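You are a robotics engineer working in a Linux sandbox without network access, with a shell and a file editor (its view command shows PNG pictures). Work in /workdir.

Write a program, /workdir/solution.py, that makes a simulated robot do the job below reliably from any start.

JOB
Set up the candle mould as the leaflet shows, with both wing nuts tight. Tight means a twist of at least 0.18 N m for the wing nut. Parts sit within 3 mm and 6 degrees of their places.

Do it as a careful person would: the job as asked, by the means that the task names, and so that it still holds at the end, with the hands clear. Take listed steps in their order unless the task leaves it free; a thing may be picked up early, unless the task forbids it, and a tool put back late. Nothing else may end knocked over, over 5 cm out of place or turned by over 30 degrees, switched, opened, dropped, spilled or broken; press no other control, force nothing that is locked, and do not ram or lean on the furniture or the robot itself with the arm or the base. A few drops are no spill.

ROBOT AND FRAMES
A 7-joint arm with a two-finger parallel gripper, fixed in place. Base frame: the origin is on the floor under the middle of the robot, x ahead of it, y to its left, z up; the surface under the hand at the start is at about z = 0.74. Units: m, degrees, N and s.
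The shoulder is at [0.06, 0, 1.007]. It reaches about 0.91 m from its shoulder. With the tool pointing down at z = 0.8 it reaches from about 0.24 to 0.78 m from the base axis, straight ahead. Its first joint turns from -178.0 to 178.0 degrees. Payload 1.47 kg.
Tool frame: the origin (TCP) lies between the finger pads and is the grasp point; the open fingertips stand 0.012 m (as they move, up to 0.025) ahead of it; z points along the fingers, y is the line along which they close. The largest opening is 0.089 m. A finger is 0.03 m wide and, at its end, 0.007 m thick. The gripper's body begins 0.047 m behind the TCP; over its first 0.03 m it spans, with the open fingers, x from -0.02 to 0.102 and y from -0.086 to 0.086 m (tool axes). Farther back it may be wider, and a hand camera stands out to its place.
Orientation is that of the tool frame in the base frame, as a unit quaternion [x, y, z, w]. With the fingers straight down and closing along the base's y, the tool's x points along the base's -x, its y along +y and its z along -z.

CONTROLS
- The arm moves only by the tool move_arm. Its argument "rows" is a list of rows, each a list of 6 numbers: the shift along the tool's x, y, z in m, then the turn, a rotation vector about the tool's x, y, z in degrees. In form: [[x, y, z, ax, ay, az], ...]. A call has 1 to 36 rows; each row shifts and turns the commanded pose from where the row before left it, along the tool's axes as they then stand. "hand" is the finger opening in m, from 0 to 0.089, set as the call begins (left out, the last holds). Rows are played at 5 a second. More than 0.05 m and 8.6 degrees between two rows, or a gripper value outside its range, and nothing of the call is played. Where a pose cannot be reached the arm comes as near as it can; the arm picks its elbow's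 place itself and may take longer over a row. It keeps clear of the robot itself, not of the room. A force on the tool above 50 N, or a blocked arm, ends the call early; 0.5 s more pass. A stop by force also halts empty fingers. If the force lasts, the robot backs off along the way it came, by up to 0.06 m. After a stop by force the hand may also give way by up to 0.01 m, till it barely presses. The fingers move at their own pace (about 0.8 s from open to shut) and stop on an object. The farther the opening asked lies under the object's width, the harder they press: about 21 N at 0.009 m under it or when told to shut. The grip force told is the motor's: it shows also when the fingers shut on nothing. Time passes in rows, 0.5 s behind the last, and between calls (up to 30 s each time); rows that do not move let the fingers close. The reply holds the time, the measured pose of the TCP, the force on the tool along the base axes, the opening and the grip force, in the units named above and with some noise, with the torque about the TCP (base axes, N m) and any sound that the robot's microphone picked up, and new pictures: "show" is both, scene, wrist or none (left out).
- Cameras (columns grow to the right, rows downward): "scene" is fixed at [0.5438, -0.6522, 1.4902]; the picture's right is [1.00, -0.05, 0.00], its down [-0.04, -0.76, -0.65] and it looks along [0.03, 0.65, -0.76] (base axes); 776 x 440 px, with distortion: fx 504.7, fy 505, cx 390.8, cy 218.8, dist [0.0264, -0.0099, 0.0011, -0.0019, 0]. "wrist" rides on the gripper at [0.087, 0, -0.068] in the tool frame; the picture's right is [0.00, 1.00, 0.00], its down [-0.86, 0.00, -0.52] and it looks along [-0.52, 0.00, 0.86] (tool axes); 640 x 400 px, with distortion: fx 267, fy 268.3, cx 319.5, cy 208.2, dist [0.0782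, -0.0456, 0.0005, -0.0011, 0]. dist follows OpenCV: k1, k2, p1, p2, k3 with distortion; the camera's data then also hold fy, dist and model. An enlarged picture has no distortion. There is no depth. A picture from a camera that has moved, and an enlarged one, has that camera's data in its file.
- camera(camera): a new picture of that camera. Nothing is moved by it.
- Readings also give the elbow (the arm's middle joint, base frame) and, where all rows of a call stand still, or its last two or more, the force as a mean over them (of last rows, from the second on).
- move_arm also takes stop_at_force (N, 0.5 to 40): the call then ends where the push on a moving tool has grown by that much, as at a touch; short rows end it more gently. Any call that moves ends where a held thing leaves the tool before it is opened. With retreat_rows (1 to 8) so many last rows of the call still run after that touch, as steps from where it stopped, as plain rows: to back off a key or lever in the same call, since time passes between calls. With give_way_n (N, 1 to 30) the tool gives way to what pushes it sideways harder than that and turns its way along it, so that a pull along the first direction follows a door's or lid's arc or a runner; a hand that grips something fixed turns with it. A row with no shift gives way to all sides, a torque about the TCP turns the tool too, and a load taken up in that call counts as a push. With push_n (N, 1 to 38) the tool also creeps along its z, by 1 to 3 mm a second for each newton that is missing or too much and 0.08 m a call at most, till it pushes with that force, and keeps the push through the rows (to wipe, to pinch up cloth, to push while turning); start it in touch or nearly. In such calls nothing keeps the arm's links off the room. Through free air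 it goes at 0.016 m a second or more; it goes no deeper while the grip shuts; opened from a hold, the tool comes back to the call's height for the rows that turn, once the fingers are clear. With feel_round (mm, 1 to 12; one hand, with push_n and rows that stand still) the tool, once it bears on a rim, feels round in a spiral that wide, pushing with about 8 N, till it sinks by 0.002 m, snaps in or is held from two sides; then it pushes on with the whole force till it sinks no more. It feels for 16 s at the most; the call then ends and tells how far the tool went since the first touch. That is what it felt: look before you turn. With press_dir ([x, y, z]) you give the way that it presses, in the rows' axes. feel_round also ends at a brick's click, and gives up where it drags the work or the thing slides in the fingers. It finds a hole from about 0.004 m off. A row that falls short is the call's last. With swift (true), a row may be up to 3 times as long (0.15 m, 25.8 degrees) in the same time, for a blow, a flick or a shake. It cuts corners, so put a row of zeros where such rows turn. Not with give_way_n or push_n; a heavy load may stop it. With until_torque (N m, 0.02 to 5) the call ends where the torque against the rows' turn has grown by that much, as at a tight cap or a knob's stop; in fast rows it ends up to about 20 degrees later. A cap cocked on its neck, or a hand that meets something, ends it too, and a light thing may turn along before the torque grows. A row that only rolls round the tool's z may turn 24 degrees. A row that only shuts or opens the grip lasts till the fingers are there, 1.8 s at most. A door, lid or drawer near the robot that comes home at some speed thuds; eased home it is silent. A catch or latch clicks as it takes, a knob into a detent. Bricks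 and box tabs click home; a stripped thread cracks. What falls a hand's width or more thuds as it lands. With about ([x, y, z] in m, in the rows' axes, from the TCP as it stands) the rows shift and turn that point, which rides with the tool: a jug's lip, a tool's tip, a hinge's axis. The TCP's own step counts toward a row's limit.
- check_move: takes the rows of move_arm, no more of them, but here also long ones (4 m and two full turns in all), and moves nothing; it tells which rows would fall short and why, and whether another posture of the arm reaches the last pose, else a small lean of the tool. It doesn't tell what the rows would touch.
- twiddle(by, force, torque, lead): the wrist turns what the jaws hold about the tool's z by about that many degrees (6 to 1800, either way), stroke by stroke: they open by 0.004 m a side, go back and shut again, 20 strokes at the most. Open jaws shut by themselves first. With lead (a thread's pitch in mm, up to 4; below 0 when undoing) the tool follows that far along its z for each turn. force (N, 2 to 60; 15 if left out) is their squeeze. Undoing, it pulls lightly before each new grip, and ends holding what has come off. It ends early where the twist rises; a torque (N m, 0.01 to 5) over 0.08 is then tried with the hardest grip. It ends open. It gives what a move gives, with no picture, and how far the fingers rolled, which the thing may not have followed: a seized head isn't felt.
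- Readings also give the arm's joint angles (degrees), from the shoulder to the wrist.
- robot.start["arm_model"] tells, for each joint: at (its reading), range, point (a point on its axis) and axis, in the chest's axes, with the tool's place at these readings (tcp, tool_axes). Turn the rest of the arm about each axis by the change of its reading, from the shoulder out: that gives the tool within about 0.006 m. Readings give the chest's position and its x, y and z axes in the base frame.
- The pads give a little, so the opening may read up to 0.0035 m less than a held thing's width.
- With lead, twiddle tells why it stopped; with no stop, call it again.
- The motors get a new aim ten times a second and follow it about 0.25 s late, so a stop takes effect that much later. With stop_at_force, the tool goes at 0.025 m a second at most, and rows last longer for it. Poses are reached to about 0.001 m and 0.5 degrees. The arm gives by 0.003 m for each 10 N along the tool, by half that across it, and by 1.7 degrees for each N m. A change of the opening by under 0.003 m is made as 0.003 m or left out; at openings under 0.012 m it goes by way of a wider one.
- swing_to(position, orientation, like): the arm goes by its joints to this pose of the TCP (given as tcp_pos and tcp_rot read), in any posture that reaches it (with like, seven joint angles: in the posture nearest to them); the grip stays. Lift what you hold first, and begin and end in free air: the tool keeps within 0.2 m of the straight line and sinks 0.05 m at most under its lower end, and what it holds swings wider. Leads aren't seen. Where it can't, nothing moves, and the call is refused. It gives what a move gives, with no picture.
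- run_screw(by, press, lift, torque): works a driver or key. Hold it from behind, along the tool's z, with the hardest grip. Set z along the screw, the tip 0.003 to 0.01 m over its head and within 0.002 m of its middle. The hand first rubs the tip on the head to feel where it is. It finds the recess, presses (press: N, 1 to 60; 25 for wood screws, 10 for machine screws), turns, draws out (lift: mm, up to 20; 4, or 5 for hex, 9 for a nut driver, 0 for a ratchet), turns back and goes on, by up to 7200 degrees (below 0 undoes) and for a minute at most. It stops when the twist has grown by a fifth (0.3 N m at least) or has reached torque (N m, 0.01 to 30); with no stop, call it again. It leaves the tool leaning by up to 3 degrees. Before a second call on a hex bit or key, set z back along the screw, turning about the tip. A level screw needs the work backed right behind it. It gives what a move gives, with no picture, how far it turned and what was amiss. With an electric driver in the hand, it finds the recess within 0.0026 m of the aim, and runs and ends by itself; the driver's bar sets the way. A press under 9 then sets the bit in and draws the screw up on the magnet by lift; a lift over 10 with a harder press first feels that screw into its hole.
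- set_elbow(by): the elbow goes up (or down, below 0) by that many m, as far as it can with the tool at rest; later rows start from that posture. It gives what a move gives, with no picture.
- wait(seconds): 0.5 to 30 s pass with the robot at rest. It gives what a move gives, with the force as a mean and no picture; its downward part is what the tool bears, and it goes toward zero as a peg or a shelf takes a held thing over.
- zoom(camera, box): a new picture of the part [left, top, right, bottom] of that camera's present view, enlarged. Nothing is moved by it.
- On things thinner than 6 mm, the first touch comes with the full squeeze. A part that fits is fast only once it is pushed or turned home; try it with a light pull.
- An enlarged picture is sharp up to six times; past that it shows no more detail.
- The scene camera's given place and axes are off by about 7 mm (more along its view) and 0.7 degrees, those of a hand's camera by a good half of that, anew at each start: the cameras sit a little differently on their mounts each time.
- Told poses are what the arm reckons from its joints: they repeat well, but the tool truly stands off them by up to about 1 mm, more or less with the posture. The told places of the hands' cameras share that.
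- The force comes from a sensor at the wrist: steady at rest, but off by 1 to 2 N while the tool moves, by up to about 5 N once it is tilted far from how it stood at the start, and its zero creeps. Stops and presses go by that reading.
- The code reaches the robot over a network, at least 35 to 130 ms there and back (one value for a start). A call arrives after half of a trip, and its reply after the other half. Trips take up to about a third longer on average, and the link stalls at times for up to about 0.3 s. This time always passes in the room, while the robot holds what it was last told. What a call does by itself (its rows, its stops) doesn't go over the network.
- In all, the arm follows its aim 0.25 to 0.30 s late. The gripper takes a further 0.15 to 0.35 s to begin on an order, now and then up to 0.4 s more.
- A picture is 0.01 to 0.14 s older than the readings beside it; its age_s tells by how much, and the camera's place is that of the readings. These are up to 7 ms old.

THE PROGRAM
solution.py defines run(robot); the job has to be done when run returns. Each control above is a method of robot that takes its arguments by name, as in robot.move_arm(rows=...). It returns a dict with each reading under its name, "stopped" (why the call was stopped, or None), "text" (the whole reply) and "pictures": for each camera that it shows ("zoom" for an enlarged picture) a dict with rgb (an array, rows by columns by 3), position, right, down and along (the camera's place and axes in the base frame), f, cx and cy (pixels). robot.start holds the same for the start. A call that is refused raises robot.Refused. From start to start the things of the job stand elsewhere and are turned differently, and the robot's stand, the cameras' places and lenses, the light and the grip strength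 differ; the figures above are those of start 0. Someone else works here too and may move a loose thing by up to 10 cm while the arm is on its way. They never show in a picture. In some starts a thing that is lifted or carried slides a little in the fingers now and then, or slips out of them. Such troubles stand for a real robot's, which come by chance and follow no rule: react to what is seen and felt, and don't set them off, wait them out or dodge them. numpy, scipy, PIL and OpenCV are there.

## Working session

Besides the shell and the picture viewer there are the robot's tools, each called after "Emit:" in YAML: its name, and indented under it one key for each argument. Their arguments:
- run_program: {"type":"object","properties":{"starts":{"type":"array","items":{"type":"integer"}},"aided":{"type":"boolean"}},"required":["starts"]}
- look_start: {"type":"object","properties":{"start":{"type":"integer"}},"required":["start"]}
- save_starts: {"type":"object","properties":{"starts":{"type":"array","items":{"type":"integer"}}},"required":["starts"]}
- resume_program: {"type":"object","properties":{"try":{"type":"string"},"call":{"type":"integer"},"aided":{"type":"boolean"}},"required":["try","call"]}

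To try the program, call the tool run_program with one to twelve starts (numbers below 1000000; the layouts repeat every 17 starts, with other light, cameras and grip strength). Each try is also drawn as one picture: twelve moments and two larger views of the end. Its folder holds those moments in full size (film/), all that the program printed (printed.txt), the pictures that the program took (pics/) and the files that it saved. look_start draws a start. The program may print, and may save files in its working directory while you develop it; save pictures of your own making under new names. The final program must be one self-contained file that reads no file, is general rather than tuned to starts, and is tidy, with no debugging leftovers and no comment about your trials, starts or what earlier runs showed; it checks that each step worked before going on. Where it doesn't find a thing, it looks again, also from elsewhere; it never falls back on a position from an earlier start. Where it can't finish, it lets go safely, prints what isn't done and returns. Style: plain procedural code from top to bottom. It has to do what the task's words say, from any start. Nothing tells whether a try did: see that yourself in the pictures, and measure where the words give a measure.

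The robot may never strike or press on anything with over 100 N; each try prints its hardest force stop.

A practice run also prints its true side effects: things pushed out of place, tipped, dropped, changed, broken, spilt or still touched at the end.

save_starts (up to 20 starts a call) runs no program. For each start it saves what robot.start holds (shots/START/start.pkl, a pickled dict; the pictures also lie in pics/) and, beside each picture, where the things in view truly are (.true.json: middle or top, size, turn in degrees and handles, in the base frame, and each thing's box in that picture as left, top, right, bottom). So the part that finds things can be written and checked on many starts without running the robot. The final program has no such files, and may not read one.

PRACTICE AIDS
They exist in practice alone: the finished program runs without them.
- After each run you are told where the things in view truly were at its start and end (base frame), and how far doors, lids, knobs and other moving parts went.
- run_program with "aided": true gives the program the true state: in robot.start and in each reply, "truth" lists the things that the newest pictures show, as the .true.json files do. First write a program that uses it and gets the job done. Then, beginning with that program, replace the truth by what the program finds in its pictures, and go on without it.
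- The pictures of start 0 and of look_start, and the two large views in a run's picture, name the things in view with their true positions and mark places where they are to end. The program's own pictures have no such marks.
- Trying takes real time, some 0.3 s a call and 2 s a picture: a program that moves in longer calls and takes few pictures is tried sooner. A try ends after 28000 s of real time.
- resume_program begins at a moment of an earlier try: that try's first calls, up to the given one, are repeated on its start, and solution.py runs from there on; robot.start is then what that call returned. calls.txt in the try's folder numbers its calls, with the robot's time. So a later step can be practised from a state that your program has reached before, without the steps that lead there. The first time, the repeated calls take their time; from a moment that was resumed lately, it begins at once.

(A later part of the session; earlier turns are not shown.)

```bash
cd /workdir && cat src/c_motion.py src/d_plan.py
```

```text
# ---------------------------------------------------------------- the arm's posture and room

def posture(T):
    """The arm with its elbow up at the tool poses T: its stretch, its last three joints, elbow and wrist."""
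    x, z, tcp = T[..., :3, 0], T[..., :3, 2], T[..., :3, 3] - SHOULDER
    offset = unit(np.cross(z, np.cross(UP, tcp)))
    for _ in range(6):
        wrist = tcp - 0.247 * z - 0.076 * offset
        stretch, out = norm(wrist, axis=-1, keepdims=True), unit(wrist)
        side = unit(np.cross(UP, out))
        along = np.minimum((0.2977 ** 2 - 0.3512 ** 2 + stretch ** 2) / (2 * stretch), 0.2977)
        elbow = along * out + np.sqrt(np.maximum(0.2977 ** 2 - along ** 2, 0)) * np.cross(out, side)
        forearm = unit(unit(wrist - elbow) + 0.226 * np.cross(side, unit(wrist - elbow)))
        hinge = unit(np.cross(forearm, z))
        settled = (offset * np.cross(z, hinge)).sum(-1)
        offset = unit(offset + 2 * np.cross(z, hinge))
    return dict(stretch=stretch[..., 0], swivel=angle(side, hinge, forearm), bend=settled * angle(forearm, z, hinge),
                roll=angle(offset, x, z), elbow=elbow + SHOULDER, wrist=wrist + SHOULDER)


def strain(T):
    """How awkward the tool poses are for the arm; 100 or more where it cannot take them."""
    arm = posture(T)
    shares = [(arm['stretch'] - 0.58) / 0.065, (0.33 - arm['stretch']) / 0.1, abs(arm['swivel']) / 125,
              (35 - arm['bend'] + np.minimum(abs(arm['swivel']), 45) / 6) / 29, abs(arm['roll']) / 160]
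    return sum(np.maximum(share, 0) ** 4 + 100 * (share > 1) for share in shares)


def height_map(margin, *but):
    """The tops of all things over a grid on the table, widened by margin."""
    heights = np.zeros((360, 500), np.float32)
    for m, pose in covering(*but):
        P = apply(pose, m['fine'])
        np.maximum.at(heights, map_cells(P), P[:, 2])
    size = 2 * round(margin / MAP_CELL) + 1
    return cv2.dilate(heights, cv2.getStructuringElement(cv2.MORPH_ELLIPSE, (size, size)))


def map_cells(P):
    return (np.clip(P[..., 0] / MAP_CELL, 0, 359).astype(int),
            np.clip(P[..., 1] / MAP_CELL + 250, 0, 499).astype(int))


def body_points(T, width, load=()):
    """Points on the hand, on its load (given in the tool frame) and under the forearm, for each pose."""
    arm = posture(T)
    spine = [arm['wrist'] + t * (arm['elbow'] - arm['wrist']) for t in np.arange(0, 0.7, 0.07)]
    spine += [arm['wrist'] + t * (T[:, :3, 3] - 0.247 * T[:, :3, 2] - arm['wrist']) for t in (0.33, 0.67, 1)]
    under = [(x, y, -np.sqrt(0.058 ** 2 - x * x - y * y)) for x in np.arange(-4, 5) * 0.0125
             for y in np.arange(-4, 5) * 0.0125 if np.hypot(x, y) < 0.058]
    forearm = (np.stack(spine, 1)[:, :, None] + under).reshape(len(T), -1, 3)
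    return np.hstack([apply(T, np.vstack([hand_model(width)['coarse'], *load])), forearm])


def crowding(P, maps):
    """How near each set of points comes to the things; 100 or more where it would touch one."""
    cells, cost = map_cells(P), 0
    for heights, above, weight in zip(maps, (-0.0007, 0.005, 0.012), (100, 1.5, 0.5)):
        count = (P[..., 2] < heights[cells] + above).sum(-1)
        cost = cost + weight * count ** 0.25
    return cost


def room(*but):
    return [height_map(margin, *but) for margin in (0.004, 0.008, 0.02)]


# ---------------------------------------------------------------- moving

def keep(reply):
    S['reply'], S['width'] = reply, reply['gripper_width']
    S['tool'] = shift(*reply['tcp_pos']) @ turn(*Rotation.from_quat(reply['tcp_rot']).as_rotvec(degrees=True))


def follow(path, **options):
    """Moves the tool through the poses; returns why it stopped early, or None."""
    for first in range(0, len(path), 36):
        poses = [S['aim'], *path[first:first + 36]]
        steps = [inv(a) @ b for a, b in zip(poses, poses[1:])]
        keep(S['robot'].move_arm(rows=[[*T[:3, 3].tolist(), *rotvec(T).tolist()] for T in steps], **options))
        stop = S['reply']['stopped'] or next((key for key in S['reply'] if 'out of reach' in key), None)
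        S['aim'] = S['tool'] if stop else poses[-1]
        if stop:
            return stop
    return None


def line(start, goal, step=0.03, degrees=7.0):
    spin = rotvec(inv(start) @ goal)
    way = goal[:3, 3] - start[:3, 3]
    count = int(max(1, np.ceil(norm(way) / step), np.ceil(norm(spin) / degrees)))
    return [placed(start @ turn(*spin * t), start[:3, 3] + way * t) for t in np.arange(1, count + 1) / count]


def glide(path, **options):
    """Moves through free air and comes to rest; the reading then trims the commanded pose's estimate."""
    stop = follow([*path, path[-1]], **options)
    check_grip()
    if stop:
        if 'out of reach' in stop:
            unwind()
        raise RuntimeError('the arm was stopped on its way: ' + stop)
    error = inv(S['aim']) @ S['tool']
    gain = 0.15 if norm(error[:3, 3]) < 0.002 and norm(rotvec(error)) < 1.5 else 1.0
    S['aim'] = S['aim'] @ shift(*gain * error[:3, 3]) @ turn(*gain * rotvec(error))


def swing_home():
    keep(S['robot'].swing_to(position=HOME[:3, 3].tolist(), orientation=[1, 0, 0, 0], like=[0, 0, 0, 100, 0, 78, 0]))
    S['aim'] = S['tool']


def unwind():
    """Lifts the hand clear, rolling it off its joint's end, and gives the arm its plain posture again."""
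    roll = S['reply']['joint angles'][6]
    high = placed(S['aim'] @ turn(z=-roll / 4 * (abs(roll) > 165)), [*S['aim'][:2, 3], HOME[2, 3]])
    follow(within_reach(np.array(line(S['aim'], high))))
    swing_home()


def sink(depth, force, step=0.002):
    """Lowers the tool by depth at most, till it pushes with that force; tells whether it met something."""
    start = S['aim']
    stop = follow(line(start, shift(z=-depth) @ start, step), stop_at_force=force)
    if stop and norm(S['tool'][:2, 3] - start[:2, 3]) < 0.003:
        S['aim'] = placed(start, [*start[:2, 3], S['tool'][2, 3]])
    return bool(stop)


def rise(height, step=0.02, **options):
    glide(within_reach(np.array(line(S['aim'], shift(z=height) @ S['aim'], step))), **options)


def set_hand(width):
    follow([S['aim']] * 2, hand=float(width))


def check_grip():
    """Raises if the thing in the hand has left it."""
    if S['held'] and S['width'] < squeeze_for(S['held']['grip']['width']) + 0.0012:
        name = S['held']['name']
        THINGS[name]['last'], S['held'] = S['tool'] @ S['held']['pose'], None
        raise RuntimeError(f'the {name} slipped out of the fingers')


def within_reach(path):
    """Draws those poses toward the shoulder for which the arm is too short."""
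    for _ in range(3):
        excess = np.maximum(posture(path)['stretch'] - 0.6455, 0)
        path[:, :2, 3] -= excess[:, None] * unit(path[:, :2, 3] - SHOULDER[:2])
    return path


def polar(T):
    """A tool pose as azimuth, radius and height about the shoulder, its lean there, and its roll."""
    heading = azimuth(T[:3, 3])
    local = turn(z=-heading) @ T
    lean = unit(np.cross(-UP, local[:3, 2])) * tilt(local @ turn(x=180))
    roll = rotvec(inv(turn(*lean) @ turn(x=180)) @ local)[2]
    return np.array([heading, norm(T[:2, 3] - SHOULDER[:2]), T[2, 3], *lean[:2], roll])


def from_polar(heading, radius, height, lean_x, lean_y, roll):
    return (shift(*SHOULDER[:2], height) @ turn(z=heading) @ shift(x=radius) @ turn(lean_x, lean_y)
            @ turn(x=180) @ turn(z=roll))


def sweep(a, b, lane=()):
    """Tool poses round the shoulder from one polar pose to another, by way of the lane's corners."""
    corners = np.array([a[:2], *lane, b[:2]])
    legs = norm(np.diff(corners, axis=0) * [np.radians(corners[:, 1].max()), 1], axis=1)
    along, change = np.cumsum([0, *legs + 1e-6]), b - a
    spin = norm([*change[3:5], abs(change[5]) + abs(change[0])])
    t = np.linspace(0, 1, 1 + int(np.ceil(max(along[-1] / 0.035, spin / 7.5))))
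    poses = a + t[:, None] * change
    poses[:, :2] = np.column_stack([np.interp(t * along[-1], along, c) for c in corners.T])
    path = within_reach(np.array([from_polar(*pose) for pose in poses]))
    return path @ np.array([turn(z=np.clip(roll, -159, 159) - roll) for roll in posture(path)['roll']])


def track(goal, load, heights):
    """The way to the goal as seen from above: it rolls the way that the last joint allows,
    and takes a load round other things rather than over them."""
    a, ends = polar(S['aim']), [polar(goal) + [0, 0, 0, 0, 0, winding] for winding in (0, 360, -360)]
    b = min(ends, key=lambda b: ((abs(np.diff(posture(sweep(a, b))['roll'])) > 180).sum(), abs(b[5] - a[5])))
    if not load:
        return sweep(a, b)
    paths = [sweep(a, b)] + [sweep(a, b, [(heading, radius), (b[0], radius)])
                             for heading in np.linspace(a[0], b[0], 3) for radius in np.arange(0.33, 0.8, 0.04)]
    over = [(heights[map_cells(apply(path[1:], load[0]))] > 0).mean(1) ** 0.5 for path in paths]
    return paths[np.argmin([norm(np.diff(path[:, :3, 3], axis=0), axis=1) @ (1 + 5 * share) + 0.003 * strain(path).sum()
                            for path, share in zip(paths, over)])]


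def route(goal, width):
    """The way up, and the way on over all things and down to the goal. A load is lifted no sooner than need be."""
    held, start = S['held'], S['aim']
    load = [apply(held['pose'], MODELS[THINGS[held['name']]['kind']]['coarse'])] if held else []
    heights = height_map(0.024)
    path = track(goal, load, heights)
    straight = path[:, 2, 3].copy()
    path[:, 2, 3] = straight.min()
    for _ in range(3):
        P = body_points(within_reach(path), width, load)
        lack = (np.maximum(heights[map_cells(P)], S['table']) + 0.02 - P[..., 2]).max(1)
        path[:, 2, 3] = np.minimum(path[:, 2, 3] + np.maximum(lack, 0), max(1.15, start[2, 3]))
    level = maximum_filter1d(path[:, 2, 3], 3)
    if held:
        level[[0, -1]] = np.maximum(level[[0, -1]], straight[[0, -1]])
        path[:, 2, 3] = np.minimum(np.maximum.accumulate(level), np.maximum.accumulate(level[::-1])[::-1])
    else:
        path[:, 2, 3] = np.maximum(straight, level.max())
    poses = [placed(start, [*start[:2, 3], path[0, 2, 3]]), *path[1:-1], placed(goal, [*goal[:2, 3], path[-1, 2, 3]]), goal]
    onward = [T for a, b in zip(poses, poses[1:]) if abs(a - b).max() > 1e-6 for T in line(a, b, 0.04, 8.2)]
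    return within_reach(np.array(line(start, poses[0]))), within_reach(np.array(onward or [goal]))


def travel(goal, hand=None):
    """Takes the tool to the goal; the opening changes and the elbow is raised once the hand is clear."""
    up, onward = route(goal, max(S['width'], hand or 0))
    sag = posture(S['aim'])['elbow'][2] - S['reply']['elbow'][2]
    if sag < 0.012 and (hand is None or abs(hand - S['width']) < 0.003):
        glide([*up, *onward])
        return
    if norm(up[-1][:3, 3] - S['aim'][:3, 3]) > 0.001:
        glide(up)
    if sag >= 0.012:
        keep(S['robot'].set_elbow(by=float(sag) + 0.01))
    glide([*onward, *[goal] * (5 - len(onward))], **({} if hand is None else dict(hand=hand)))


# ---------------------------------------------------------------- choosing grips

def grip(point, heading, pitch, width, depth, aside=0, skew=0, cost=0.0, final=False):
    """A grip in the thing's frame: the point lies depth behind the fingertips and aside of the pads' middle.
    With a final grip the thing can be put into its place; the others serve to move or turn it first."""
    pose = (shift(*np.array(point) / 1000) @ turn(z=heading) @ turn(y=pitch) @ turn(x=180 + skew)
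            @ shift(-aside / 1000, 0, depth / 1000 - reach_of_tips(width / 1000)))
    return dict(pose=pose, width=width / 1000, skew=skew, cost=cost, final=final)


def prism_grips(kind):
    n, grips = SIDES[kind.split()[0]], []
    for heading in range(0, 360, 180 // n if n <= 6 else 15):
        corners = n <= 6 and heading % (360 // n) != 0
        width = 46 / np.cos(np.pi / n) if corners else 46
        if 'tube' in kind:
            grips += [grip((0, 0, 72), heading, pitch, width, depth, cost=3 * corners + (14 - depth) / 8,
                           final=not corners and abs(pitch) <= 20 and depth == 14)
                      for pitch, depth in product([*range(-60, 61, 5), *range(-130, 131, 20)], (14, 6))]
            continue
        grips += [grip((0, 0, 10.5), heading, pitch, width, depth, aside,
                       cost=3 * corners + abs(aside) / 16 + (14 - depth) / 10)
                  for pitch in range(-180, 180, 10) for depth, aside in ((14, 0), (6, 0), (5, 7), (5, -7))]
        for pitch, aside in product((-10, -5, 0, 5, 10), (-9, -5, 0, 5, 9)):
            lean = np.sin(np.radians(pitch))
            if not corners and (n <= 6 or abs(aside) < 9):
                grips.append(grip((0, 0, 13), heading, pitch, width, 4.5 - 15 * abs(lean) + aside * lean, aside,
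                                  cost=abs(pitch) / 10 + abs(aside) / 9, final=True))
    return grips


def grips_for(kind):
    if kind == 'bridge':
        return [grip((x, 0, 8 + abs(skew) / 5), heading, pitch, 20, 5 - abs(skew) / 8, 8 * np.sign(pitch), skew,
                     cost=abs(x) / 40 + abs(skew) / 7, final=x == pitch == skew == 0)
                for x, heading, pitch, skew in product((0, -35, 35), (0, 180), range(-30, 31, 10),
                                                       (0, -5, 5, -10, 10, -15, 15))]
    if kind == 'pin':
        return ([grip((0, 0, 85), heading, pitch, 4.8, 10, cost=abs(pitch) / 20, final=True)
                 for heading, pitch in product(range(0, 360, 15), range(-45, 21, 5))]
                + [grip((0, 0, z), heading, side * pitch, 4.8, 3.5, cost=abs(pitch - 90) / 12 + abs(z - 62) / 25,
                        final=side < 0 and z > 50)
                   for z, heading, side, pitch in product((35, 62, 80), range(0, 360, 15), (-1, 1),
                                                          (50, 60, 70, 80, 85, 90, 100, 115))])
    if kind == 'nut':
        grips = [grip((0, 0, 12), heading, side * pitch, 40, 5, -side * aside, cost=cost + 2 * (side > 0), final=True)
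                 for heading, side in product((-90, 90), (-1, 1))
                 for pitch, aside, cost in ((0, 0, 0), (20, 0, 1), (60, 8, 1), (70, 6, 0), (80, 9, 0.5), (87, 7, 1))]
        return grips + [grip((0, 0, 12), heading, side * (90 + lean), 40, 5.5 - abs(lean) / 40,
                             side * np.clip(lean * 0.6, -9, 9), skew, cost=abs(skew) / 3)
                        for heading, side, lean, skew in product((-90, 90), (-1, 1), range(-40, 51, 10),
                                                                 (0, -4, 4, -8, 8))]
    return prism_grips(kind)


def opening_for(width):
    return min(0.0885, width + (0.0105 if width == 0.04 else 0.016))


def squeeze_for(width):
    return max(0.0, width - 0.012)


def lowest(tools, width):
    """The height of the open or shut hand's lowest point; its body counts with a margin."""
    corners = np.vstack([hand_model(w)['corners'] for w in (width, opening_for(width))])
    return (apply(tools, corners)[..., 2] - 0.1 * np.maximum(0, -corners[:, 2])).min(-1)


def floor_of(name):
    return max(S['table'], corners_of(name)[:, 2].min() - 0.0005)


def pick_options(name, maps):
    """The usable grips on the thing where it is, the easiest first.
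    A nut that has rolled onto one wing is taken with level fingers, which must reach down to that wing."""
    kind, pose = THINGS[name]['kind'], THINGS[name]['pose']
    rolled = np.degrees(np.arctan(pose[2, 0] / pose[2, 1])) if kind == 'nut' and abs(pose[2, 1]) > 0.8 else 0
    level = shift(z=-abs(rolled) / 8000) @ pose @ turn(z=-0.96 * rolled)
    if 'grips' not in MODELS[kind]:
        MODELS[kind]['grips'] = grips_for(kind)
    options = []
    for width, final in {(g['width'], g['final']) for g in MODELS[kind]['grips']}:
        grips = [g for g in MODELS[kind]['grips'] if (g['width'], g['final']) == (width, final)]
        tools = level @ np.array([g['pose'] for g in grips])
        lift = np.maximum(0, floor_of(name) + (0 if kind in ('nut', 'pin') else 0.0015) - lowest(tools, width))
        tools[:, 2, 3] += lift
        lean = 180 - tilt(tools)
        cost = (np.array([g['cost'] for g in grips]) + strain(tools) + (lean / 35) ** 2
                + (800 + 250 * abs(rolled)) * lift
                + THINGS[name]['misses'] * np.random.default_rng(THINGS[name]['misses']).random(len(grips))
                + 100 * ((lean > 62) | (lift > 0.003) | (abs(tools[:, 2, 1]) > 0.45)))
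        best = [i for i in np.argsort(cost)[:150] if cost[i] < 100]
        if best:
            cost[best] += crowding(body_points(tools[best], opening_for(width)), maps)
        options += [dict(grips[i], pose=inv(pose) @ tools[i], cost=cost[i]) for i in best if cost[i] < 100]
    return sorted(options, key=lambda g: g['cost'])


def plan_insertion(name, options, maps):
    """The easiest final grip, with the way round that the thing is to sit."""
    thing, plans = THINGS[name], []
    period = {'pin': 15, 'nut': 15}.get(thing['kind'], MODELS[thing['kind']]['period'])
    seats = np.array([thing['at'] @ turn(z=yaw) for yaw in range(0, 360, period)])
    for option in [g for g in options if g['final']]:
        if any(plan['total'] <= option['cost'] for plan in plans):
            break
        tools = THINGS[thing['onto']]['pose'] @ seats @ option['pose']
        cost = strain(tools) + crowding(body_points(tools, opening_for(option['width'])), maps)
        if cost.min() < 100:
            plans.append(dict(option, seat=seats[np.argmin(cost)], total=option['cost'] + cost.min()))
    return min(plans, key=lambda plan: plan['total'], default=None)


def free_spots(name):
    """A few clear places on the table within easy reach."""
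    clear = cv2.distanceTransform((height_map(0, name) == 0).astype(np.uint8), cv2.DIST_L2, 5) * MAP_CELL
    P = np.array([apply(turn(z=heading), np.array([radius, 0, 0])) + [*SHOULDER[:2], S['table']]
                  for heading, radius in product(range(-48, 49, 6), (0.36, 0.41, 0.46, 0.51, 0.56, 0.61))])
    P = P[P[:, 0] > 0.38]
    score = (np.minimum(clear[map_cells(P)], 0.15) - 0.05 * norm(P - THINGS[name]['last'][:3, 3], axis=1)
             - 0.2 * abs(norm(P[:, :2] - SHOULDER[:2], axis=1) - 0.48))
    return P[np.argsort(-score)[:4]]


def plan_move(name, options, maps):
    """The easiest way to set the thing down at a free spot, so that it is easier to take from there."""
    kind, plans = THINGS[name]['kind'], []
    m, spots = MODELS[kind], free_spots(name)
    lies = {'pin': {95.2: 0, -95.2: 0}, 'nut': {90: 0, -90: 0}, 'bridge': {0: 0}}.get(kind, {0: 0, 90: 8, -90: 8})
    for pitch, extra in lies.items():
        tried = 0
        for option in options:
            rest = turn(y=pitch) @ turn(z=angle(option['pose'][:3, 1] * [1, 1, 0], np.array([0, -1, 0]), UP))
            rest = placed(rest, [*-apply(rest, m['middle'])[:2], -apply(rest, m['V'])[:, 2].min()])
            tool = shift(z=S['table']) @ rest @ option['pose']
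            if tilt(tool) < 118 or lowest(tool, option['width']) < S['table'] - 0.001 or tried == 6:
                continue
            tried += 1
            poses = np.array([shift(*p) @ turn(z=azimuth(p) + yaw) @ rest for p in spots for yaw in range(0, 360, 30)])
            tools = poses @ option['pose']
            load = [apply(inv(option['pose']), m['coarse'])]
            cost = (option['cost'] + extra + ((180 - tilt(tool)) / 35) ** 2 + strain(tools)
                    + crowding(body_points(tools, opening_for(option['width']), load), maps)
                    + 2 * abs((poses[:, :2, 2] * unit(poses[:, :2, 3] - SHOULDER[:2])).sum(1))
                    + np.repeat(np.arange(len(spots)), 12) * 0.1)
            if cost.min() < 100:
                plans.append(dict(option, final=False, spot=poses[np.argmin(cost)], total=cost.min()))
    return min(plans, key=lambda plan: plan['total'], default=None)


def plan_for(name):
    """Straight into its place if that is easy, else to a free spot first; None if neither will do."""
    maps = room(name)
    options = pick_options(name, maps)
    direct = plan_insertion(name, options, maps)
    patience = 20 if THINGS[name]['on'] or THINGS[name]['moved'] else 8 if name in NUTS else 4
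    if direct and direct['cost'] < options[0]['cost'] + patience:
        return direct
    return plan_move(name, options, maps) or direct
```

```bash
cd /workdir && cat src/e_seek.py src/f_task.py
```

```text
# ---------------------------------------------------------------- looking

def snap(points=None, margin=0.01):
    """A picture from the wrist camera, enlarged on these points, or of its whole view."""
    box = [0, 0, 640, 400]
    if points is not None:
        lens = dict(S['lens'], tool=S['tool'])
        u = np.clip(project(lens, np.atleast_2d(points)), 0, [640, 400])
        rim = margin * lens['f'] / norm(np.atleast_2d(points).mean(0) - camera_pose(lens)[:3, 3])
        half = np.clip(((np.ptp(u, axis=0) / 2 + rim) / [1.6, 1]).max(), 34, 200) * np.array([1.6, 1])
        middle = np.clip((u.min(0) + u.max(0)) / 2, half, [640, 400] - half)
        box = [int(v) for v in (*middle - half, *middle + half)]
    view = S['robot'].zoom(camera='wrist', box=box)['pictures']['zoom']
    riders = [(hand_model(S['width']), S['tool'])]
    if S['held']:
        riders.append((MODELS[THINGS[S['held']['name']]['kind']], S['tool'] @ S['held']['pose']))
    return picture_record(view, S['tool'], riders)


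def corners_of(name):
    return apply(THINGS[name]['pose'], MODELS[THINGS[name]['kind']]['V'])


def viewpoint(point, distance, heading, lean):
    T = turn(z=azimuth(point) + heading) @ turn(y=-lean) @ turn(x=180)
    return placed(T, point - apply(T, LENS + distance * np.array([-0.34, 0, 0.94])))


def go_and_see(point, distance=0.22, heading=0, lean=20):
    """Takes the camera to where it has the point in the clear part of its view, as near to this view as it can."""
    choices = np.array(list(product((0, 0.05, 0.1), (0, -45, 45, -90, 90), (0, -15, 15, -30, 30))))
    tools = np.array([viewpoint(point, distance + more, heading + aside, lean + dip) for more, aside, dip in choices])
    cost = strain(tools) + crowding(body_points(tools, S['width']), room()) + abs(choices) @ [15, 0.015, 0.05]
    travel(tools[np.argmin(cost)])


def riding_on(name):
    return [n for other, t in THINGS.items() if t['on'] == name for n in (other, *riding_on(other))]


def put(name, pose):
    """Notes a thing's new pose; what stands on it goes along."""
    thing = THINGS[name]
    for other in riding_on(name):
        if THINGS[other]['pose'] is not None:
            THINGS[other]['pose'] = pose @ inv(thing['last']) @ THINGS[other]['pose']
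    thing.update(pose=pose, last=pose)


def refresh(name, pics, play, span):
    """Fits a thing anew near its noted pose; tells whether the pictures show it there."""
    thing = THINGS[name]
    pose, share = fit(pics, thing['kind'], thing['pose'], play, span, covering(name))
    if share > SEEN:
        put(name, pose)
    return share > SEEN


def candidates(pics, name, box, rests=None, cell=0.002, count=4):
    """Poses of the thing in the box, the best first, each with the support of the edges that no other thing explains.
    It lies on the table in one of the rests or, without them, in any way and at any height."""
    kind, covers = THINGS[name]['kind'], covering(name, *riding_on(name))
    pics, fits = [unexplained(pic, covers) for pic in pics], []
    if rests:
        poses = likely_poses(pics, kind, rests, *[[x, y, S['table']] for x, y, _ in box], cell, covers, count)
    else:
        poses = likely_poses(pics, kind, MODELS[kind]['leans'], *box, cell,
                             covering(*THINGS.keys() - {'leaflet'}), count)
    for pose in poses:
        pose, share = fit(pics, kind, pose, ON_TABLE if rests else ANYHOW, 2.5 * cell, covers)
        in_view = support(pics, kind, pose, covers)[1] / max(1, support(pics, kind, pose, [])[1])
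        fits.append((pose, share * min(1, 1.4 * in_view)))
    return sorted(fits, key=lambda f: -f[1])


def best_poses(pics, name, box, cell, count):
    """Tries each way of lying on the table and, if none fits well and the box has a height, all other ways."""
    fits = [f for rest in MODELS[THINGS[name]['kind']]['rests'] for f in candidates(pics, name, box, [rest], cell, 3)]
    if max(f[1] for f in fits) < SURE and box[1][2] > box[0][2] and MODELS[THINGS[name]['kind']]['leans']:
        fits += candidates(pics, name, box, None, cell, count)
    return sorted(fits, key=lambda f: -f[1])


def inspect(name, point):
    """Looks closely and from several sides for the thing round a point; notes it if it is there."""
    kind, pics = THINGS[name]['kind'], []
    radius = MODELS[kind]['radius']
    point = np.array([*point[:2], max(point[2], S['table'] + min(radius, 0.04) - 0.012)])
    for view, hopeless, enough in zip(VIEWS, (0, 0.3, 0), (1, SURE, FOUND)):
        go_and_see(point, 0.17 + radius, *view)
        pics.append(snap(point, radius + 0.025))
        if len(pics) > 1:
            pose, share = best_poses(pics, name, point + [[-0.022], [0.022]], np.clip(radius / 20, 0.0013, 0.003), 16)[0]
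            if share > enough:
                pose = fit(pics, kind, pose, (2, 2, 2, 2, 2, 3), 0.0015, covering(name, *riding_on(name)))[0]
                put(name, nearest_twin(name, pose))
                return True
            if share < hopeless:
                break
    return False


def nearest_twin(name, pose):
    """Of the poses that look alike, the one that suits the job."""
    thing = THINGS[name]
    if 'tube' in thing['kind'] and pose[:3, 2] @ [*unit(pose[:2, 3] - SHOULDER[:2]), -5] > 0:
        return pose @ shift(z=0.08) @ turn(x=180)
    if name == 'bridge' and pose[2, 2] < 0:
        return pose @ shift(z=0.014) @ turn(x=180)
    if name == 'block' and pose[:3, 0] @ thing['last'][:3, 0] < 0:
        return pose @ turn(z=180)
    return pose


def survey():
    """Pictures of the whole table."""
    pics = []
    for heading, radius, lean in ((0, 0.45, 20), (-35, 0.45, 20), (-36, 0.7, 25), (-12, 0.7, 25),
                                  (12, 0.7, 25), (36, 0.7, 25), (38, 0.45, 20)):
        T = turn(z=heading) @ turn(y=-lean) @ turn(x=180)
        eye = apply(turn(z=heading), np.array([radius, 0, 1.1])) + [*SHOULDER[:2], 0]
        travel(placed(T, eye - apply(T, LENS)), None if S['held'] else 0.0)
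        pics.append(snap())
    return pics


def hints(pics, name, box):
    """Places that are worth a closer look for the thing, the likeliest first."""
    m, places = MODELS[THINGS[name]['kind']], []
    if name not in NUTS or box is not TABLE_TOP:
        fits = best_poses(pics, name, box, np.clip(m['radius'] / 15, 0.002, 0.004), 12)
        places = [apply(pose, m['middle']) for pose, share in fits if share > 0.2][:8]
    apart = []
    for some in (places, blobs(pics, *box, covering(name, *riding_on(name)), 3)):
        for place in some:
            if len(apart) < (2 if some is places else 4) and all(norm(place - other) > 0.018 for other in apart):
                apart.append(place)
    return apart


def seek(name, pics=None):
    """Finds a thing that is not where it was: first round its last place, then on the whole table."""
    thing = THINGS[name]
    thing.update(pose=None, on=None, done=False, moved=False)
    for heading in (0, None, 40):
        if heading is None or thing['last'] is None:
            box, views, pics = TABLE_TOP, pics or survey(), None
        else:
            point = np.array([*apply(thing['last'], MODELS[thing['kind']]['middle'])[:2], S['table'] + 0.02])
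            box, views = point + [[-0.14, -0.14, -0.016], [0.14, 0.14, 0.13]], []
            for aside, lean in VIEWS:
                go_and_see(point, 0.3, heading + aside, lean)
                views.append(snap(point, 0.16))
        if any(inspect(name, place) for place in hints(views, name, box)):
            return
    raise LookupError(f'the {name} was not found')


def find_base(pics):
    """Finds the mould's base, and from views all round it how the camera truly sits on the hand."""
    pose = candidates(pics, 'base', TABLE_TOP, MODELS['base']['rests'], 0.004, 3)[0][0]
    put('base', pose)
    middle, views, results = pose[:3, 3] + 0.04 * UP, list(pics), []
    for heading, lean in ((90, 0), (0, 40), (0, 0), (-90, 20), (-140, 0)):
        travel(viewpoint(middle, 0.28, heading, lean))
        views.append(snap(middle, 0.13))
    for yaw in (0, 180):
        S['mount_error'], fitted = np.eye(4), pose @ turn(z=yaw)
        for span in (0.012, 0.002):
            fitted, share = fit(views, 'base', fitted, (10, 10, 3, 0.05, 0.05, 10), span, [],
                                mount_play=(5, 5, 5, 0.6, 0.6, 0.6))
        results.append((share, fitted, S['mount_error']))
    share, pose, S['mount_error'] = max(results, key=lambda result: result[0])
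    S['table'] = pose[2, 3]
    put('base', pose)
    return share > FOUND


def find_things():
    list_things()
    S.update(mount_error=np.eye(4), table=TABLE)
    pics = survey()
    if not find_base(pics):
        raise RuntimeError('the base was not found')
    for name in ('leaflet', 'block', 'bridge', *(f'{s} {part}' for part in ('tube', 'seal') for s in reversed(SIDES))):
        pose = candidates(pics, name, TABLE_TOP, MODELS[name]['rests'][:1], 0.004 if name == 'leaflet' else 0.002, 6)[0][0]
        put(name, fit(pics, name, pose, ON_TABLE, 0.004, covering())[0])
        if name == 'block':
            for i, shape in enumerate(SIDES):
                put(f'{shape} pin', THINGS[name]['pose'] @ shift(0.05 * (i - 1), 0, 0.004))
                THINGS[f'{shape} pin']['on'] = name
    for name in NUTS:
        seek(name, pics)


# ---------------------------------------------------------------- picking up and setting down

def sight(name):
    """Checks from the hand's present place that the thing is still there; if it is not, finds it again."""
    thing = THINGS[name]
    play, span = (10, 10, 0.2, 4, 4, 20) if thing['kind'] == 'nut' else ON_TABLE, 0.005
    if thing['on'] == 'block':
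        play, span = (0.7, 0.7, 0.5, 1.5, 1.5, 0.1), 0.002
        if not refresh('block', [snap(corners_of('block'))], ON_TABLE, 0.005):
            seek('block')
            return False
    pics = [snap(corners_of(name), 0.015)]
    if refresh(name, pics, play, span) and refresh(name, pics, play, 0.0015):
        return True
    seek(name)
    return False


def pick(name, plan):
    """Takes the thing with the planned grip; tells whether it is in the hand."""
    thing = THINGS[name]
    planned = thing['pose']
    travel(shift(z=0.05) @ planned @ plan['pose'], hand=opening_for(plan['width']))
    if not sight(name):
        return False
    if 'round' in thing['kind'] or thing['kind'] == 'pin':
        thing['pose'] = thing['pose'] @ turn(z=rotvec(inv(thing['pose']) @ planned)[2])
    was, now = (apply(pose, MODELS[thing['kind']]['middle']) for pose in (planned, thing['pose']))
    spin = rotvec(thing['pose'] @ inv(planned))
    if norm(now - was) > 0.008 or norm(spin * [2, 2, 1]) > 8:
        return False
    tool = shift(*now) @ turn(z=spin[2]) @ shift(*-was) @ planned @ plan['pose']
    low = thing['kind'] in ('nut', 'pin') and lowest(tool, plan['width']) < floor_of(name) + 0.003
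    glide(line(S['aim'], shift(z=0.03) @ tool))
    thing['misses'] += 1
    if sink(0.026 if low else 0.03, 6, 0.005) and S['tool'][2, 3] > tool[2, 3] + 0.005:
        rise(0.04)
        return False
    if low:
        sink(0.01, 2.5, 0.001)
    set_hand(squeeze_for(plan['width']))
    if not max(0.002, plan['width'] - 0.0065) < S['width'] < plan['width'] + 0.004:
        set_hand(opening_for(plan['width']))
        rise(0.05)
        return False
    pose = inv(S['tool']) @ thing['pose']
    pose[1, 3] -= apply(pose, apply(plan['pose'], reach_of_tips(plan['width']) * UP))[1]
    S['held'] = dict(name=name, pose=pose, grip=plan, tries=0)
    thing.update(pose=None, on=None, misses=thing['misses'] - 1)
    rise(0.03, 0.006)
    return True


def load_corners():
    return apply(S['tool'] @ S['held']['pose'], MODELS[THINGS[S['held']['name']]['kind']]['V'])


def measure_load(pic):
    """Finds anew how the thing lies in the hand, where it may have slid; the grip narrows a seal."""
    held = S['held']
    kind, tool = THINGS[held['name']]['kind'], pic['tool']
    squash = np.diag([1, min(1, (S['width'] + 0.0005) / held['grip']['width']) if 'seal' in kind else 1, 1, 1])
    bare, covers = [dict(pic, riders=pic['riders'][:1])], covering()
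    play = (3, 0.5, 2, 8 if held['grip']['skew'] else 1, 6, 2)
    pad, fits = (reach_of_tips(S['width']) - 0.008) * UP, []
    for x, z, pitch in product((0, -5, 5), (0, 5), (0, -10, 10)):
        start = tool @ squash @ twist(np.array([x, 0, z, 0, pitch, 0]), np.eye(4), pad) @ held['pose']
        fits.append(fit(bare, kind, start, play, 0.003, covers, tool))
        if fits[0][1] > SURE:
            break
    pose, share = fit(bare, kind, max(fits, key=lambda f: f[1])[0], play, 0.001, covers, tool)
    if share > SEEN:
        pose = inv(tool) @ pose
        held['pose'] = placed(turn(*rotvec(inv(squash) @ pose)), pose[:3, 3])
        pic['riders'][1] = MODELS[kind], tool @ held['pose']
    return share > SEEN


def let_go():
    held, S['held'] = S['held'], None
    put(held['name'], S['tool'] @ held['pose'])
    set_hand(opening_for(held['grip']['width']))


def set_down(spot):
    """Sets the held thing on the table at that pose."""
    name = S['held']['name']
    travel(shift(z=0.025) @ spot @ inv(S['held']['pose']))
    measure_load(snap(load_corners()))
    tool = spot @ inv(S['held']['pose'])
    if strain(tool) < 100 and lowest(tool, S['held']['grip']['width']) > S['table'] - 0.002:
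        glide(line(S['aim'], shift(z=0.008) @ tool))
    sink(0.04, 3)
    check_grip()
    let_go()
    put(name, placed(spot, [*THINGS[name]['pose'][:2, 3], spot[2, 3]]))
    THINGS[name]['moved'] = True
    rise(0.05)


def put_aside():
    """Empties the hand: the thing goes to a free spot, as gently as its grip allows."""
    held = S['held']
    plan = plan_move(held['name'], [dict(held['grip'], pose=inv(held['pose']), cost=0)], room())
    pose = S['tool'] @ held['pose']
    foot = pose[2, 3] - load_corners()[:, 2].min()
    set_down(plan['spot'] if plan else placed(pose, free_spots(held['name'])[0] + foot * UP))


# ---------------------------------------------------------------- putting things into their places

def seat_error(name):
    """How far a thing is from its place: sideways and upward in metres, and its tilt."""
    thing = THINGS[name]
    off = inv(THINGS[thing['onto']]['pose'] @ thing['at']) @ thing['pose']
    return norm(off[:2, 3]), off[2, 3], tilt(off)


def centre_on_stud(name, pics):
    """Trims the base's noted pose so that it is exact at the top of this nut's stud."""
    stud = THINGS['base']['pose'] @ shift(x=THINGS[name]['at'][0, 3])
    pose, share = fit(pics, 'stud', stud, (1, 1, 0.01, 0.01, 0.01, 0.01), 0.001, covering('base'))
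    if share > SEEN:
        put('base', pose @ inv(stud) @ THINGS['base']['pose'])


def line_up(name, seat, gap, pics):
    """Holds the thing gap above its way in, and measures both it and what it goes onto."""
    thing = THINGS[name]
    for _ in range(3):
        goal = THINGS[thing['onto']]['pose'] @ seat
        tool = shift(z=thing['entry'] + gap) @ goal @ inv(S['held']['pose'])
        final = np.array([goal @ inv(S['held']['pose'])])
        if strain(tool) + crowding(body_points(final, S['width']), [height_map(0.002)])[0] >= 100:
            break
        if norm(tool[:2, 3] - S['aim'][:2, 3]) > 0.015:
            travel(tool)
        else:
            glide(line(S['aim'], tool))
        way_in = apply(goal, np.array([0 * UP, thing['entry'] * UP]))
        pics.append(snap(np.vstack([load_corners(), way_in]), min(gap, 0.02)))
        if not measure_load(pics[-1]):
            pics.pop()
        elif refresh(thing['onto'], pics, (1, 1, 0.4, 0.05, 0.05, 0.3), 0.002):
            if name in NUTS:
                centre_on_stud(name, pics)
            return
        else:
            pics.clear()
            seek('base')
    raise RuntimeError(f'the {name} could not be lined up')


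def insert(name, seat):
    """Lowers the held thing into its place, feeling whether it goes in, and lets go of it."""
    thing, pics = THINGS[name], []
    line_up(name, seat, 0.032, pics)
    for nudge in ((0, 0), (0, 0), (1, 0), (-1, 0), (0, 1), (0, -1), (2, 0), (-2, 0)):
        line_up(name, seat, 0.02 if name in NUTS else 0.012, pics)
        tool = THINGS[thing['onto']]['pose'] @ seat @ inv(S['held']['pose'])
        tool = shift(*0.0007 * np.array(nudge) @ [unit(tool[:2, 0]), unit(tool[:2, 1])]) @ tool
        glide(line(S['aim'], shift(z=thing['entry'] + 0.002) @ tool, 0.005))
        sink(thing['entry'] + 0.005, 4, 0.0015)
        check_grip()
        if 0.001 < S['tool'][2, 3] - tool[2, 3] < thing['entry'] - 0.0015 and name not in NUTS:
            sink(S['tool'][2, 3] - tool[2, 3] + thing['push'] / 1500, thing['push'], 0.002)
            check_grip()
        left = S['tool'][2, 3] - tool[2, 3]
        if left < thing['slack']:
            let_go()
            thing['on'] = thing['onto']
            put(name, shift(z=max(0, left)) @ THINGS[thing['onto']]['pose'] @ seat)
            rise(0.04)
            return
        rise(max(0.002, thing['entry'] + 0.006 - left), 0.005)
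    raise RuntimeError(f'the {name} did not go in')


def press(name, force):
    """Presses a seal or a tube home with the fingertips; the aim draws inward as the loaded arm gives outward."""
    width, roll = 0.0 if 'seal' in name else 0.036, angle(np.array([1, 0, 0]), S['aim'][:3, 0], UP)
    top = [*THINGS[name]['pose'][:2, 3], corners_of(name)[:, 2].max() + reach_of_tips(width)]
    turns = np.arange(-180, 180, 10)
    tools = np.array([placed(turn(z=roll + more) @ turn(x=180), top) for more in turns])
    tool = tools[np.argmin(strain(tools) + abs(turns) / 60
                           + crowding(body_points(shift(z=-0.004) @ tools, width), room(name)))]
    if norm(rotvec(inv(S['aim']) @ tool)) > 12 or norm(S['aim'][:2, 3] - top[:2]) > 0.02:
        travel(shift(z=0.04) @ tool, hand=width)
    glide(line(S['aim'], shift(z=0.015) @ tool), hand=width)
    sink(0.02, 4, 0.003)
    way = force / 1200 * np.array([*-0.25 * unit(tool[:2, 3] - SHOULDER[:2]), -1])
    follow(line(S['aim'], shift(*way) @ S['aim'], 0.0025), stop_at_force=force)
    glide(line(S['aim'], shift(z=0.01) @ tool, 0.01))
    rise(0.03, hand=0.036 if 'seal' in name else width)


def look_over(name):
    """Looks at a thing on the mould and notes where it truly is; tells whether it was seen."""
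    thing = THINGS[name]
    pics = [snap(corners_of(name), 0.02)]
    refresh(thing['onto'], pics, (0.5, 0.5, 0.3, 0.05, 0.05, 0.2), 0.0015)
    play = (0.7, 0.7, 3, 2, 2, 10 if name in NUTS else 2)
    return refresh(name, pics, play, 0.005) and refresh(name, pics, play, 0.0015)


def settle(name):
    """Checks a thing in its place, and presses it home if it stands high."""
    thing = THINGS[name]
    for force in (22, 36, 36, None):
        if not look_over(name):
            go_and_see(apply(thing['pose'], MODELS[thing['kind']]['middle']))
            if not look_over(name):
                thing.update(pose=None, on=None)
                raise RuntimeError(f'the {name} is not where it was put')
        aside, above, lean = seat_error(name)
        if aside < 0.0025 and above < (0.003 if name in NUTS else 0.0013) and lean < (8 if name in NUTS else 3):
            thing['done'] = True
            return
        if not (force and on_its_way_in(name) and ('seal' in name or 'tube' in name)):
            break
        press(name, force)
    thing['on'] = None
    raise RuntimeError(f'the {name} does not sit right')


def on_its_way_in(name):
    aside, above, lean = seat_error(name)
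    return aside < 0.003 and above < THINGS[name]['entry'] + ('round' in name) * 0.001 - 0.0005 and lean < 12


def deliver():
    """Takes the held thing to where its plan says; after two failures it is put aside, to be taken anew."""
    held = S['held']
    name, plan = held['name'], held['grip']
    held['tries'] += 1
    if held['tries'] > 2:
        put_aside()
    elif plan['final']:
        insert(name, plan['seat'])
        settle(name)
    else:
        set_down(plan['spot'])


def recover(name):
    """Finds a thing that fell. It may have fallen into its place, or have knocked a pin that stands free."""
    thing = THINGS[name]
    seek(name)
    if thing['onto'] and THINGS[thing['onto']]['pose'] is not None and on_its_way_in(name):
        thing['on'] = thing['onto']
    for shape in SIDES:
        THINGS[f'{shape} pin']['done'] &= bool(THINGS[f'{shape} tube']['on'])


def work_on(names):
    """Takes the easiest of these things and puts it into its place, or where it is easier to take."""
    for name in names:
        if THINGS[name]['on'] == THINGS[name]['onto']:
            go_and_see(apply(THINGS[name]['pose'], MODELS[THINGS[name]['kind']]['middle']))
            return settle(name)
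    plans = {name: plan for name in names if (plan := plan_for(name))}
    if not plans:
        raise LookupError(f'the {names[0]} lies where the hand cannot take it')
    name = min(plans, key=lambda name: plans[name]['cost'])
    if pick(name, plans[name]):
        deliver()


# ---------------------------------------------------------------- the wing nuts

def over_nut(name, height, roll):
    """The upright tool over a nut's stud, with its TCP height above the bridge's top."""
    p = apply(THINGS['base']['pose'] @ THINGS[name]['at'], (height - 0.006) * UP)
    return placed(turn(z=azimuth(p)) @ turn(x=180) @ turn(z=roll), p)


def see_nut(name):
    """Looks at a nut on its stud: the tool's roll that closes along its wings, and how far it has yet to go down."""
    thing = THINGS[name]
    travel(over_nut(name, 0.065, 0), hand=0.054)
    pics = [snap(corners_of(name), 0.012)]
    refresh('base', pics, (0.7, 0.7, 0.3, 0.05, 0.05, 0.2), 0.002)
    seat, play = THINGS['base']['pose'] @ thing['at'], (0.2, 0.2, 3, 0.2, 0.2, 15)
    pose = max((fit(pics, 'nut', seat @ shift(z=z) @ turn(z=yaw), play, 0.003, covering(name))
                for z in (0, -0.003, -0.006) for yaw in range(0, 180, 20)), key=lambda f: f[1])[0]
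    put(name, pose)
    centre_on_stud(name, pics)
    pose, share = fit(pics, 'nut', pose, play, 0.0015, covering(name))
    put(name, pose)
    if share < SEEN:
        thing.update(pose=None, on=None, done=False)
        raise RuntimeError(f'the {name} is not on its stud')
    return angle(over_nut(name, 0, 0)[:3, 1], pose[:3, 0], -UP), seat_error(name)[1] + 0.006


def rolls(degrees, step, lead=0.0):
    """Poses that roll the tool about its z, following a thread of this lead."""
    angles = np.linspace(0, degrees, int(abs(degrees) / step) + 2)[1:]
    return [S['aim'] @ shift(z=lead * a / 360) @ turn(z=a) for a in angles]


def reach_nut(name, height, roll, opening):
    """Lowers the open fingers round a nut; tells whether they got there."""
    follow(rolls(roll - polar(S['aim'])[5], 23), hand=opening)
    tool = over_nut(name, height, roll)
    glide(line(S['aim'], shift(z=0.02) @ tool))
    return not sink(0.02, 5, 0.004) or S['tool'][2, 3] < tool[2, 3] + 0.002


def run_down(name, roll, strokes):
    """Spins the free nut down by its wing tips, half a turn a stroke."""
    roll = (roll + 150) % 180 - 150
    if reach_nut(name, 0.0315, roll, 0.054):
        for stroke in range(strokes):
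            if stroke:
                follow([S['aim']] * 3 + rolls(-180, 23, PITCH), hand=0.054)
            set_hand(0.028)
            if S['width'] < 0.036 or follow(rolls(180 if stroke else 90 - roll, 23, PITCH), until_torque=0.15):
                break
    set_hand(0.054)
    rise(0.025)


def tighten(name, roll):
    """Takes the nut by the flats of its wings and turns it on; returns the twist that it then withstands."""
    held = 0.0
    if reach_nut(name, 0.0122 + reach_of_tips(0.0045), (roll + 90 + 150) % 180 - 150, 0.018):
        rest = S['reply']['torque'][2]
        set_hand(0.0)
        if S['width'] > 0.003 and follow(rolls(125, 3.5, PITCH), until_torque=TWIST):
            follow([S['aim'] @ turn(z=2)] * 3)
            held = S['reply']['torque'][2] - rest
    set_hand(0.02)
    rise(0.025)
    return held


def fasten(names):
    """Turns the higher of the loose nuts further down, so that the bridge stays level."""
    name = max(names, key=lambda name: seat_error(name)[1] - THINGS[name]['tight'])
    roll, height = see_nut(name)
    strokes = int((height - 0.0005) / (PITCH / 2))
    if strokes > 0:
        run_down(name, roll, strokes)
    else:
        THINGS[name]['tight'] += tighten(name, roll) > 0.22
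    put(name, shift(z=-max(strokes, 0.7) * PITCH / 2) @ THINGS[name]['pose'])


# ---------------------------------------------------------------- the job

def list_things():
    """Every part with what it goes onto and where. entry is the height above that at which its way in begins,
    slack what may be left of it when the hand lets go, and push the force that it may take."""
    def add(name, kind, onto=None, x=0, z=0, entry=0, slack=0, push=0):
        THINGS[name] = dict(kind=kind, onto=onto, at=shift(x / 1000, 0, z / 1000), entry=entry / 1000,
                            slack=slack / 1000, push=push, pose=None, last=None, on=None, done=False,
                            moved=False, misses=0, tight=0)

    THINGS.clear()
    for name in ('base', 'leaflet', 'block'):
        add(name, name)
    for shape in SIDES:
        add(f'{shape} seal', f'{shape} seal', 'base', SEAT_X[shape], 15, 6.2, 4.9, 16)
        add(f'{shape} pin', 'pin', f'{shape} seal', 0, 13, 12, 1.5, 20)
        add(f'{shape} tube', f'{shape} tube', f'{shape} seal', 0, 16, 9, 6, 16)
    add('bridge', 'bridge', 'base', 0, 111, 28, 2, 8)
    for name, x in zip(NUTS, STUD_X):
        add(name, 'nut', 'base', x, 131, 8, 3.5)


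def what_is_left():
    """The parts that are not yet in their places, and the nuts that have not yet twice withstood the twist."""
    return ([name for step in STEPS for name in THINGS if step in name and not THINGS[name]['done']],
            [name for name in NUTS if THINGS[name]['tight'] < 2])


def next_move():
    """Does the next piece of the job, in the leaflet's order."""
    unplaced, loose = what_is_left()
    lost = [name for name, thing in THINGS.items() if thing['pose'] is None]
    if S['held']:
        deliver()
    elif any(THINGS[name]['last'] is None for name in lost):
        find_things()
    elif lost:
        recover(lost[0])
    elif unplaced:
        work_on([name for name in unplaced if name.split()[-1] == unplaced[0].split()[-1]])
    else:
        fasten(loose)


def withdraw():
    """Leaves the hand empty, open and high above the table."""
    for _ in range(3):
        try:
            if S['held']:
                put_aside()
            travel(HOME, hand=0.06)
            return
        except (RuntimeError, S['robot'].Refused) as trouble:
            print('while withdrawing:', trouble)


def run(robot):
    list_things()
    S.update(robot=robot, held=None, table=TABLE, mount_error=np.eye(4))
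    keep(robot.start)
    S['lens'] = picture_record(robot.start['pictures']['wrist'], S['tool'], [])
    swing_home()
    for _ in range(90):
        if not any(what_is_left()):
            break
        try:
            next_move()
        except (RuntimeError, robot.Refused) as trouble:
            print('trying again:', trouble)
        except LookupError as trouble:
            print('giving up:', trouble)
            break
    withdraw()
    unplaced, loose = what_is_left()
    if unplaced or loose:
        print('not in place:', ', '.join(unplaced) or 'nothing', '- not tight:', ', '.join(loose) or 'nothing')
    else:
        print('the mould is set up and both nuts are tight')
```

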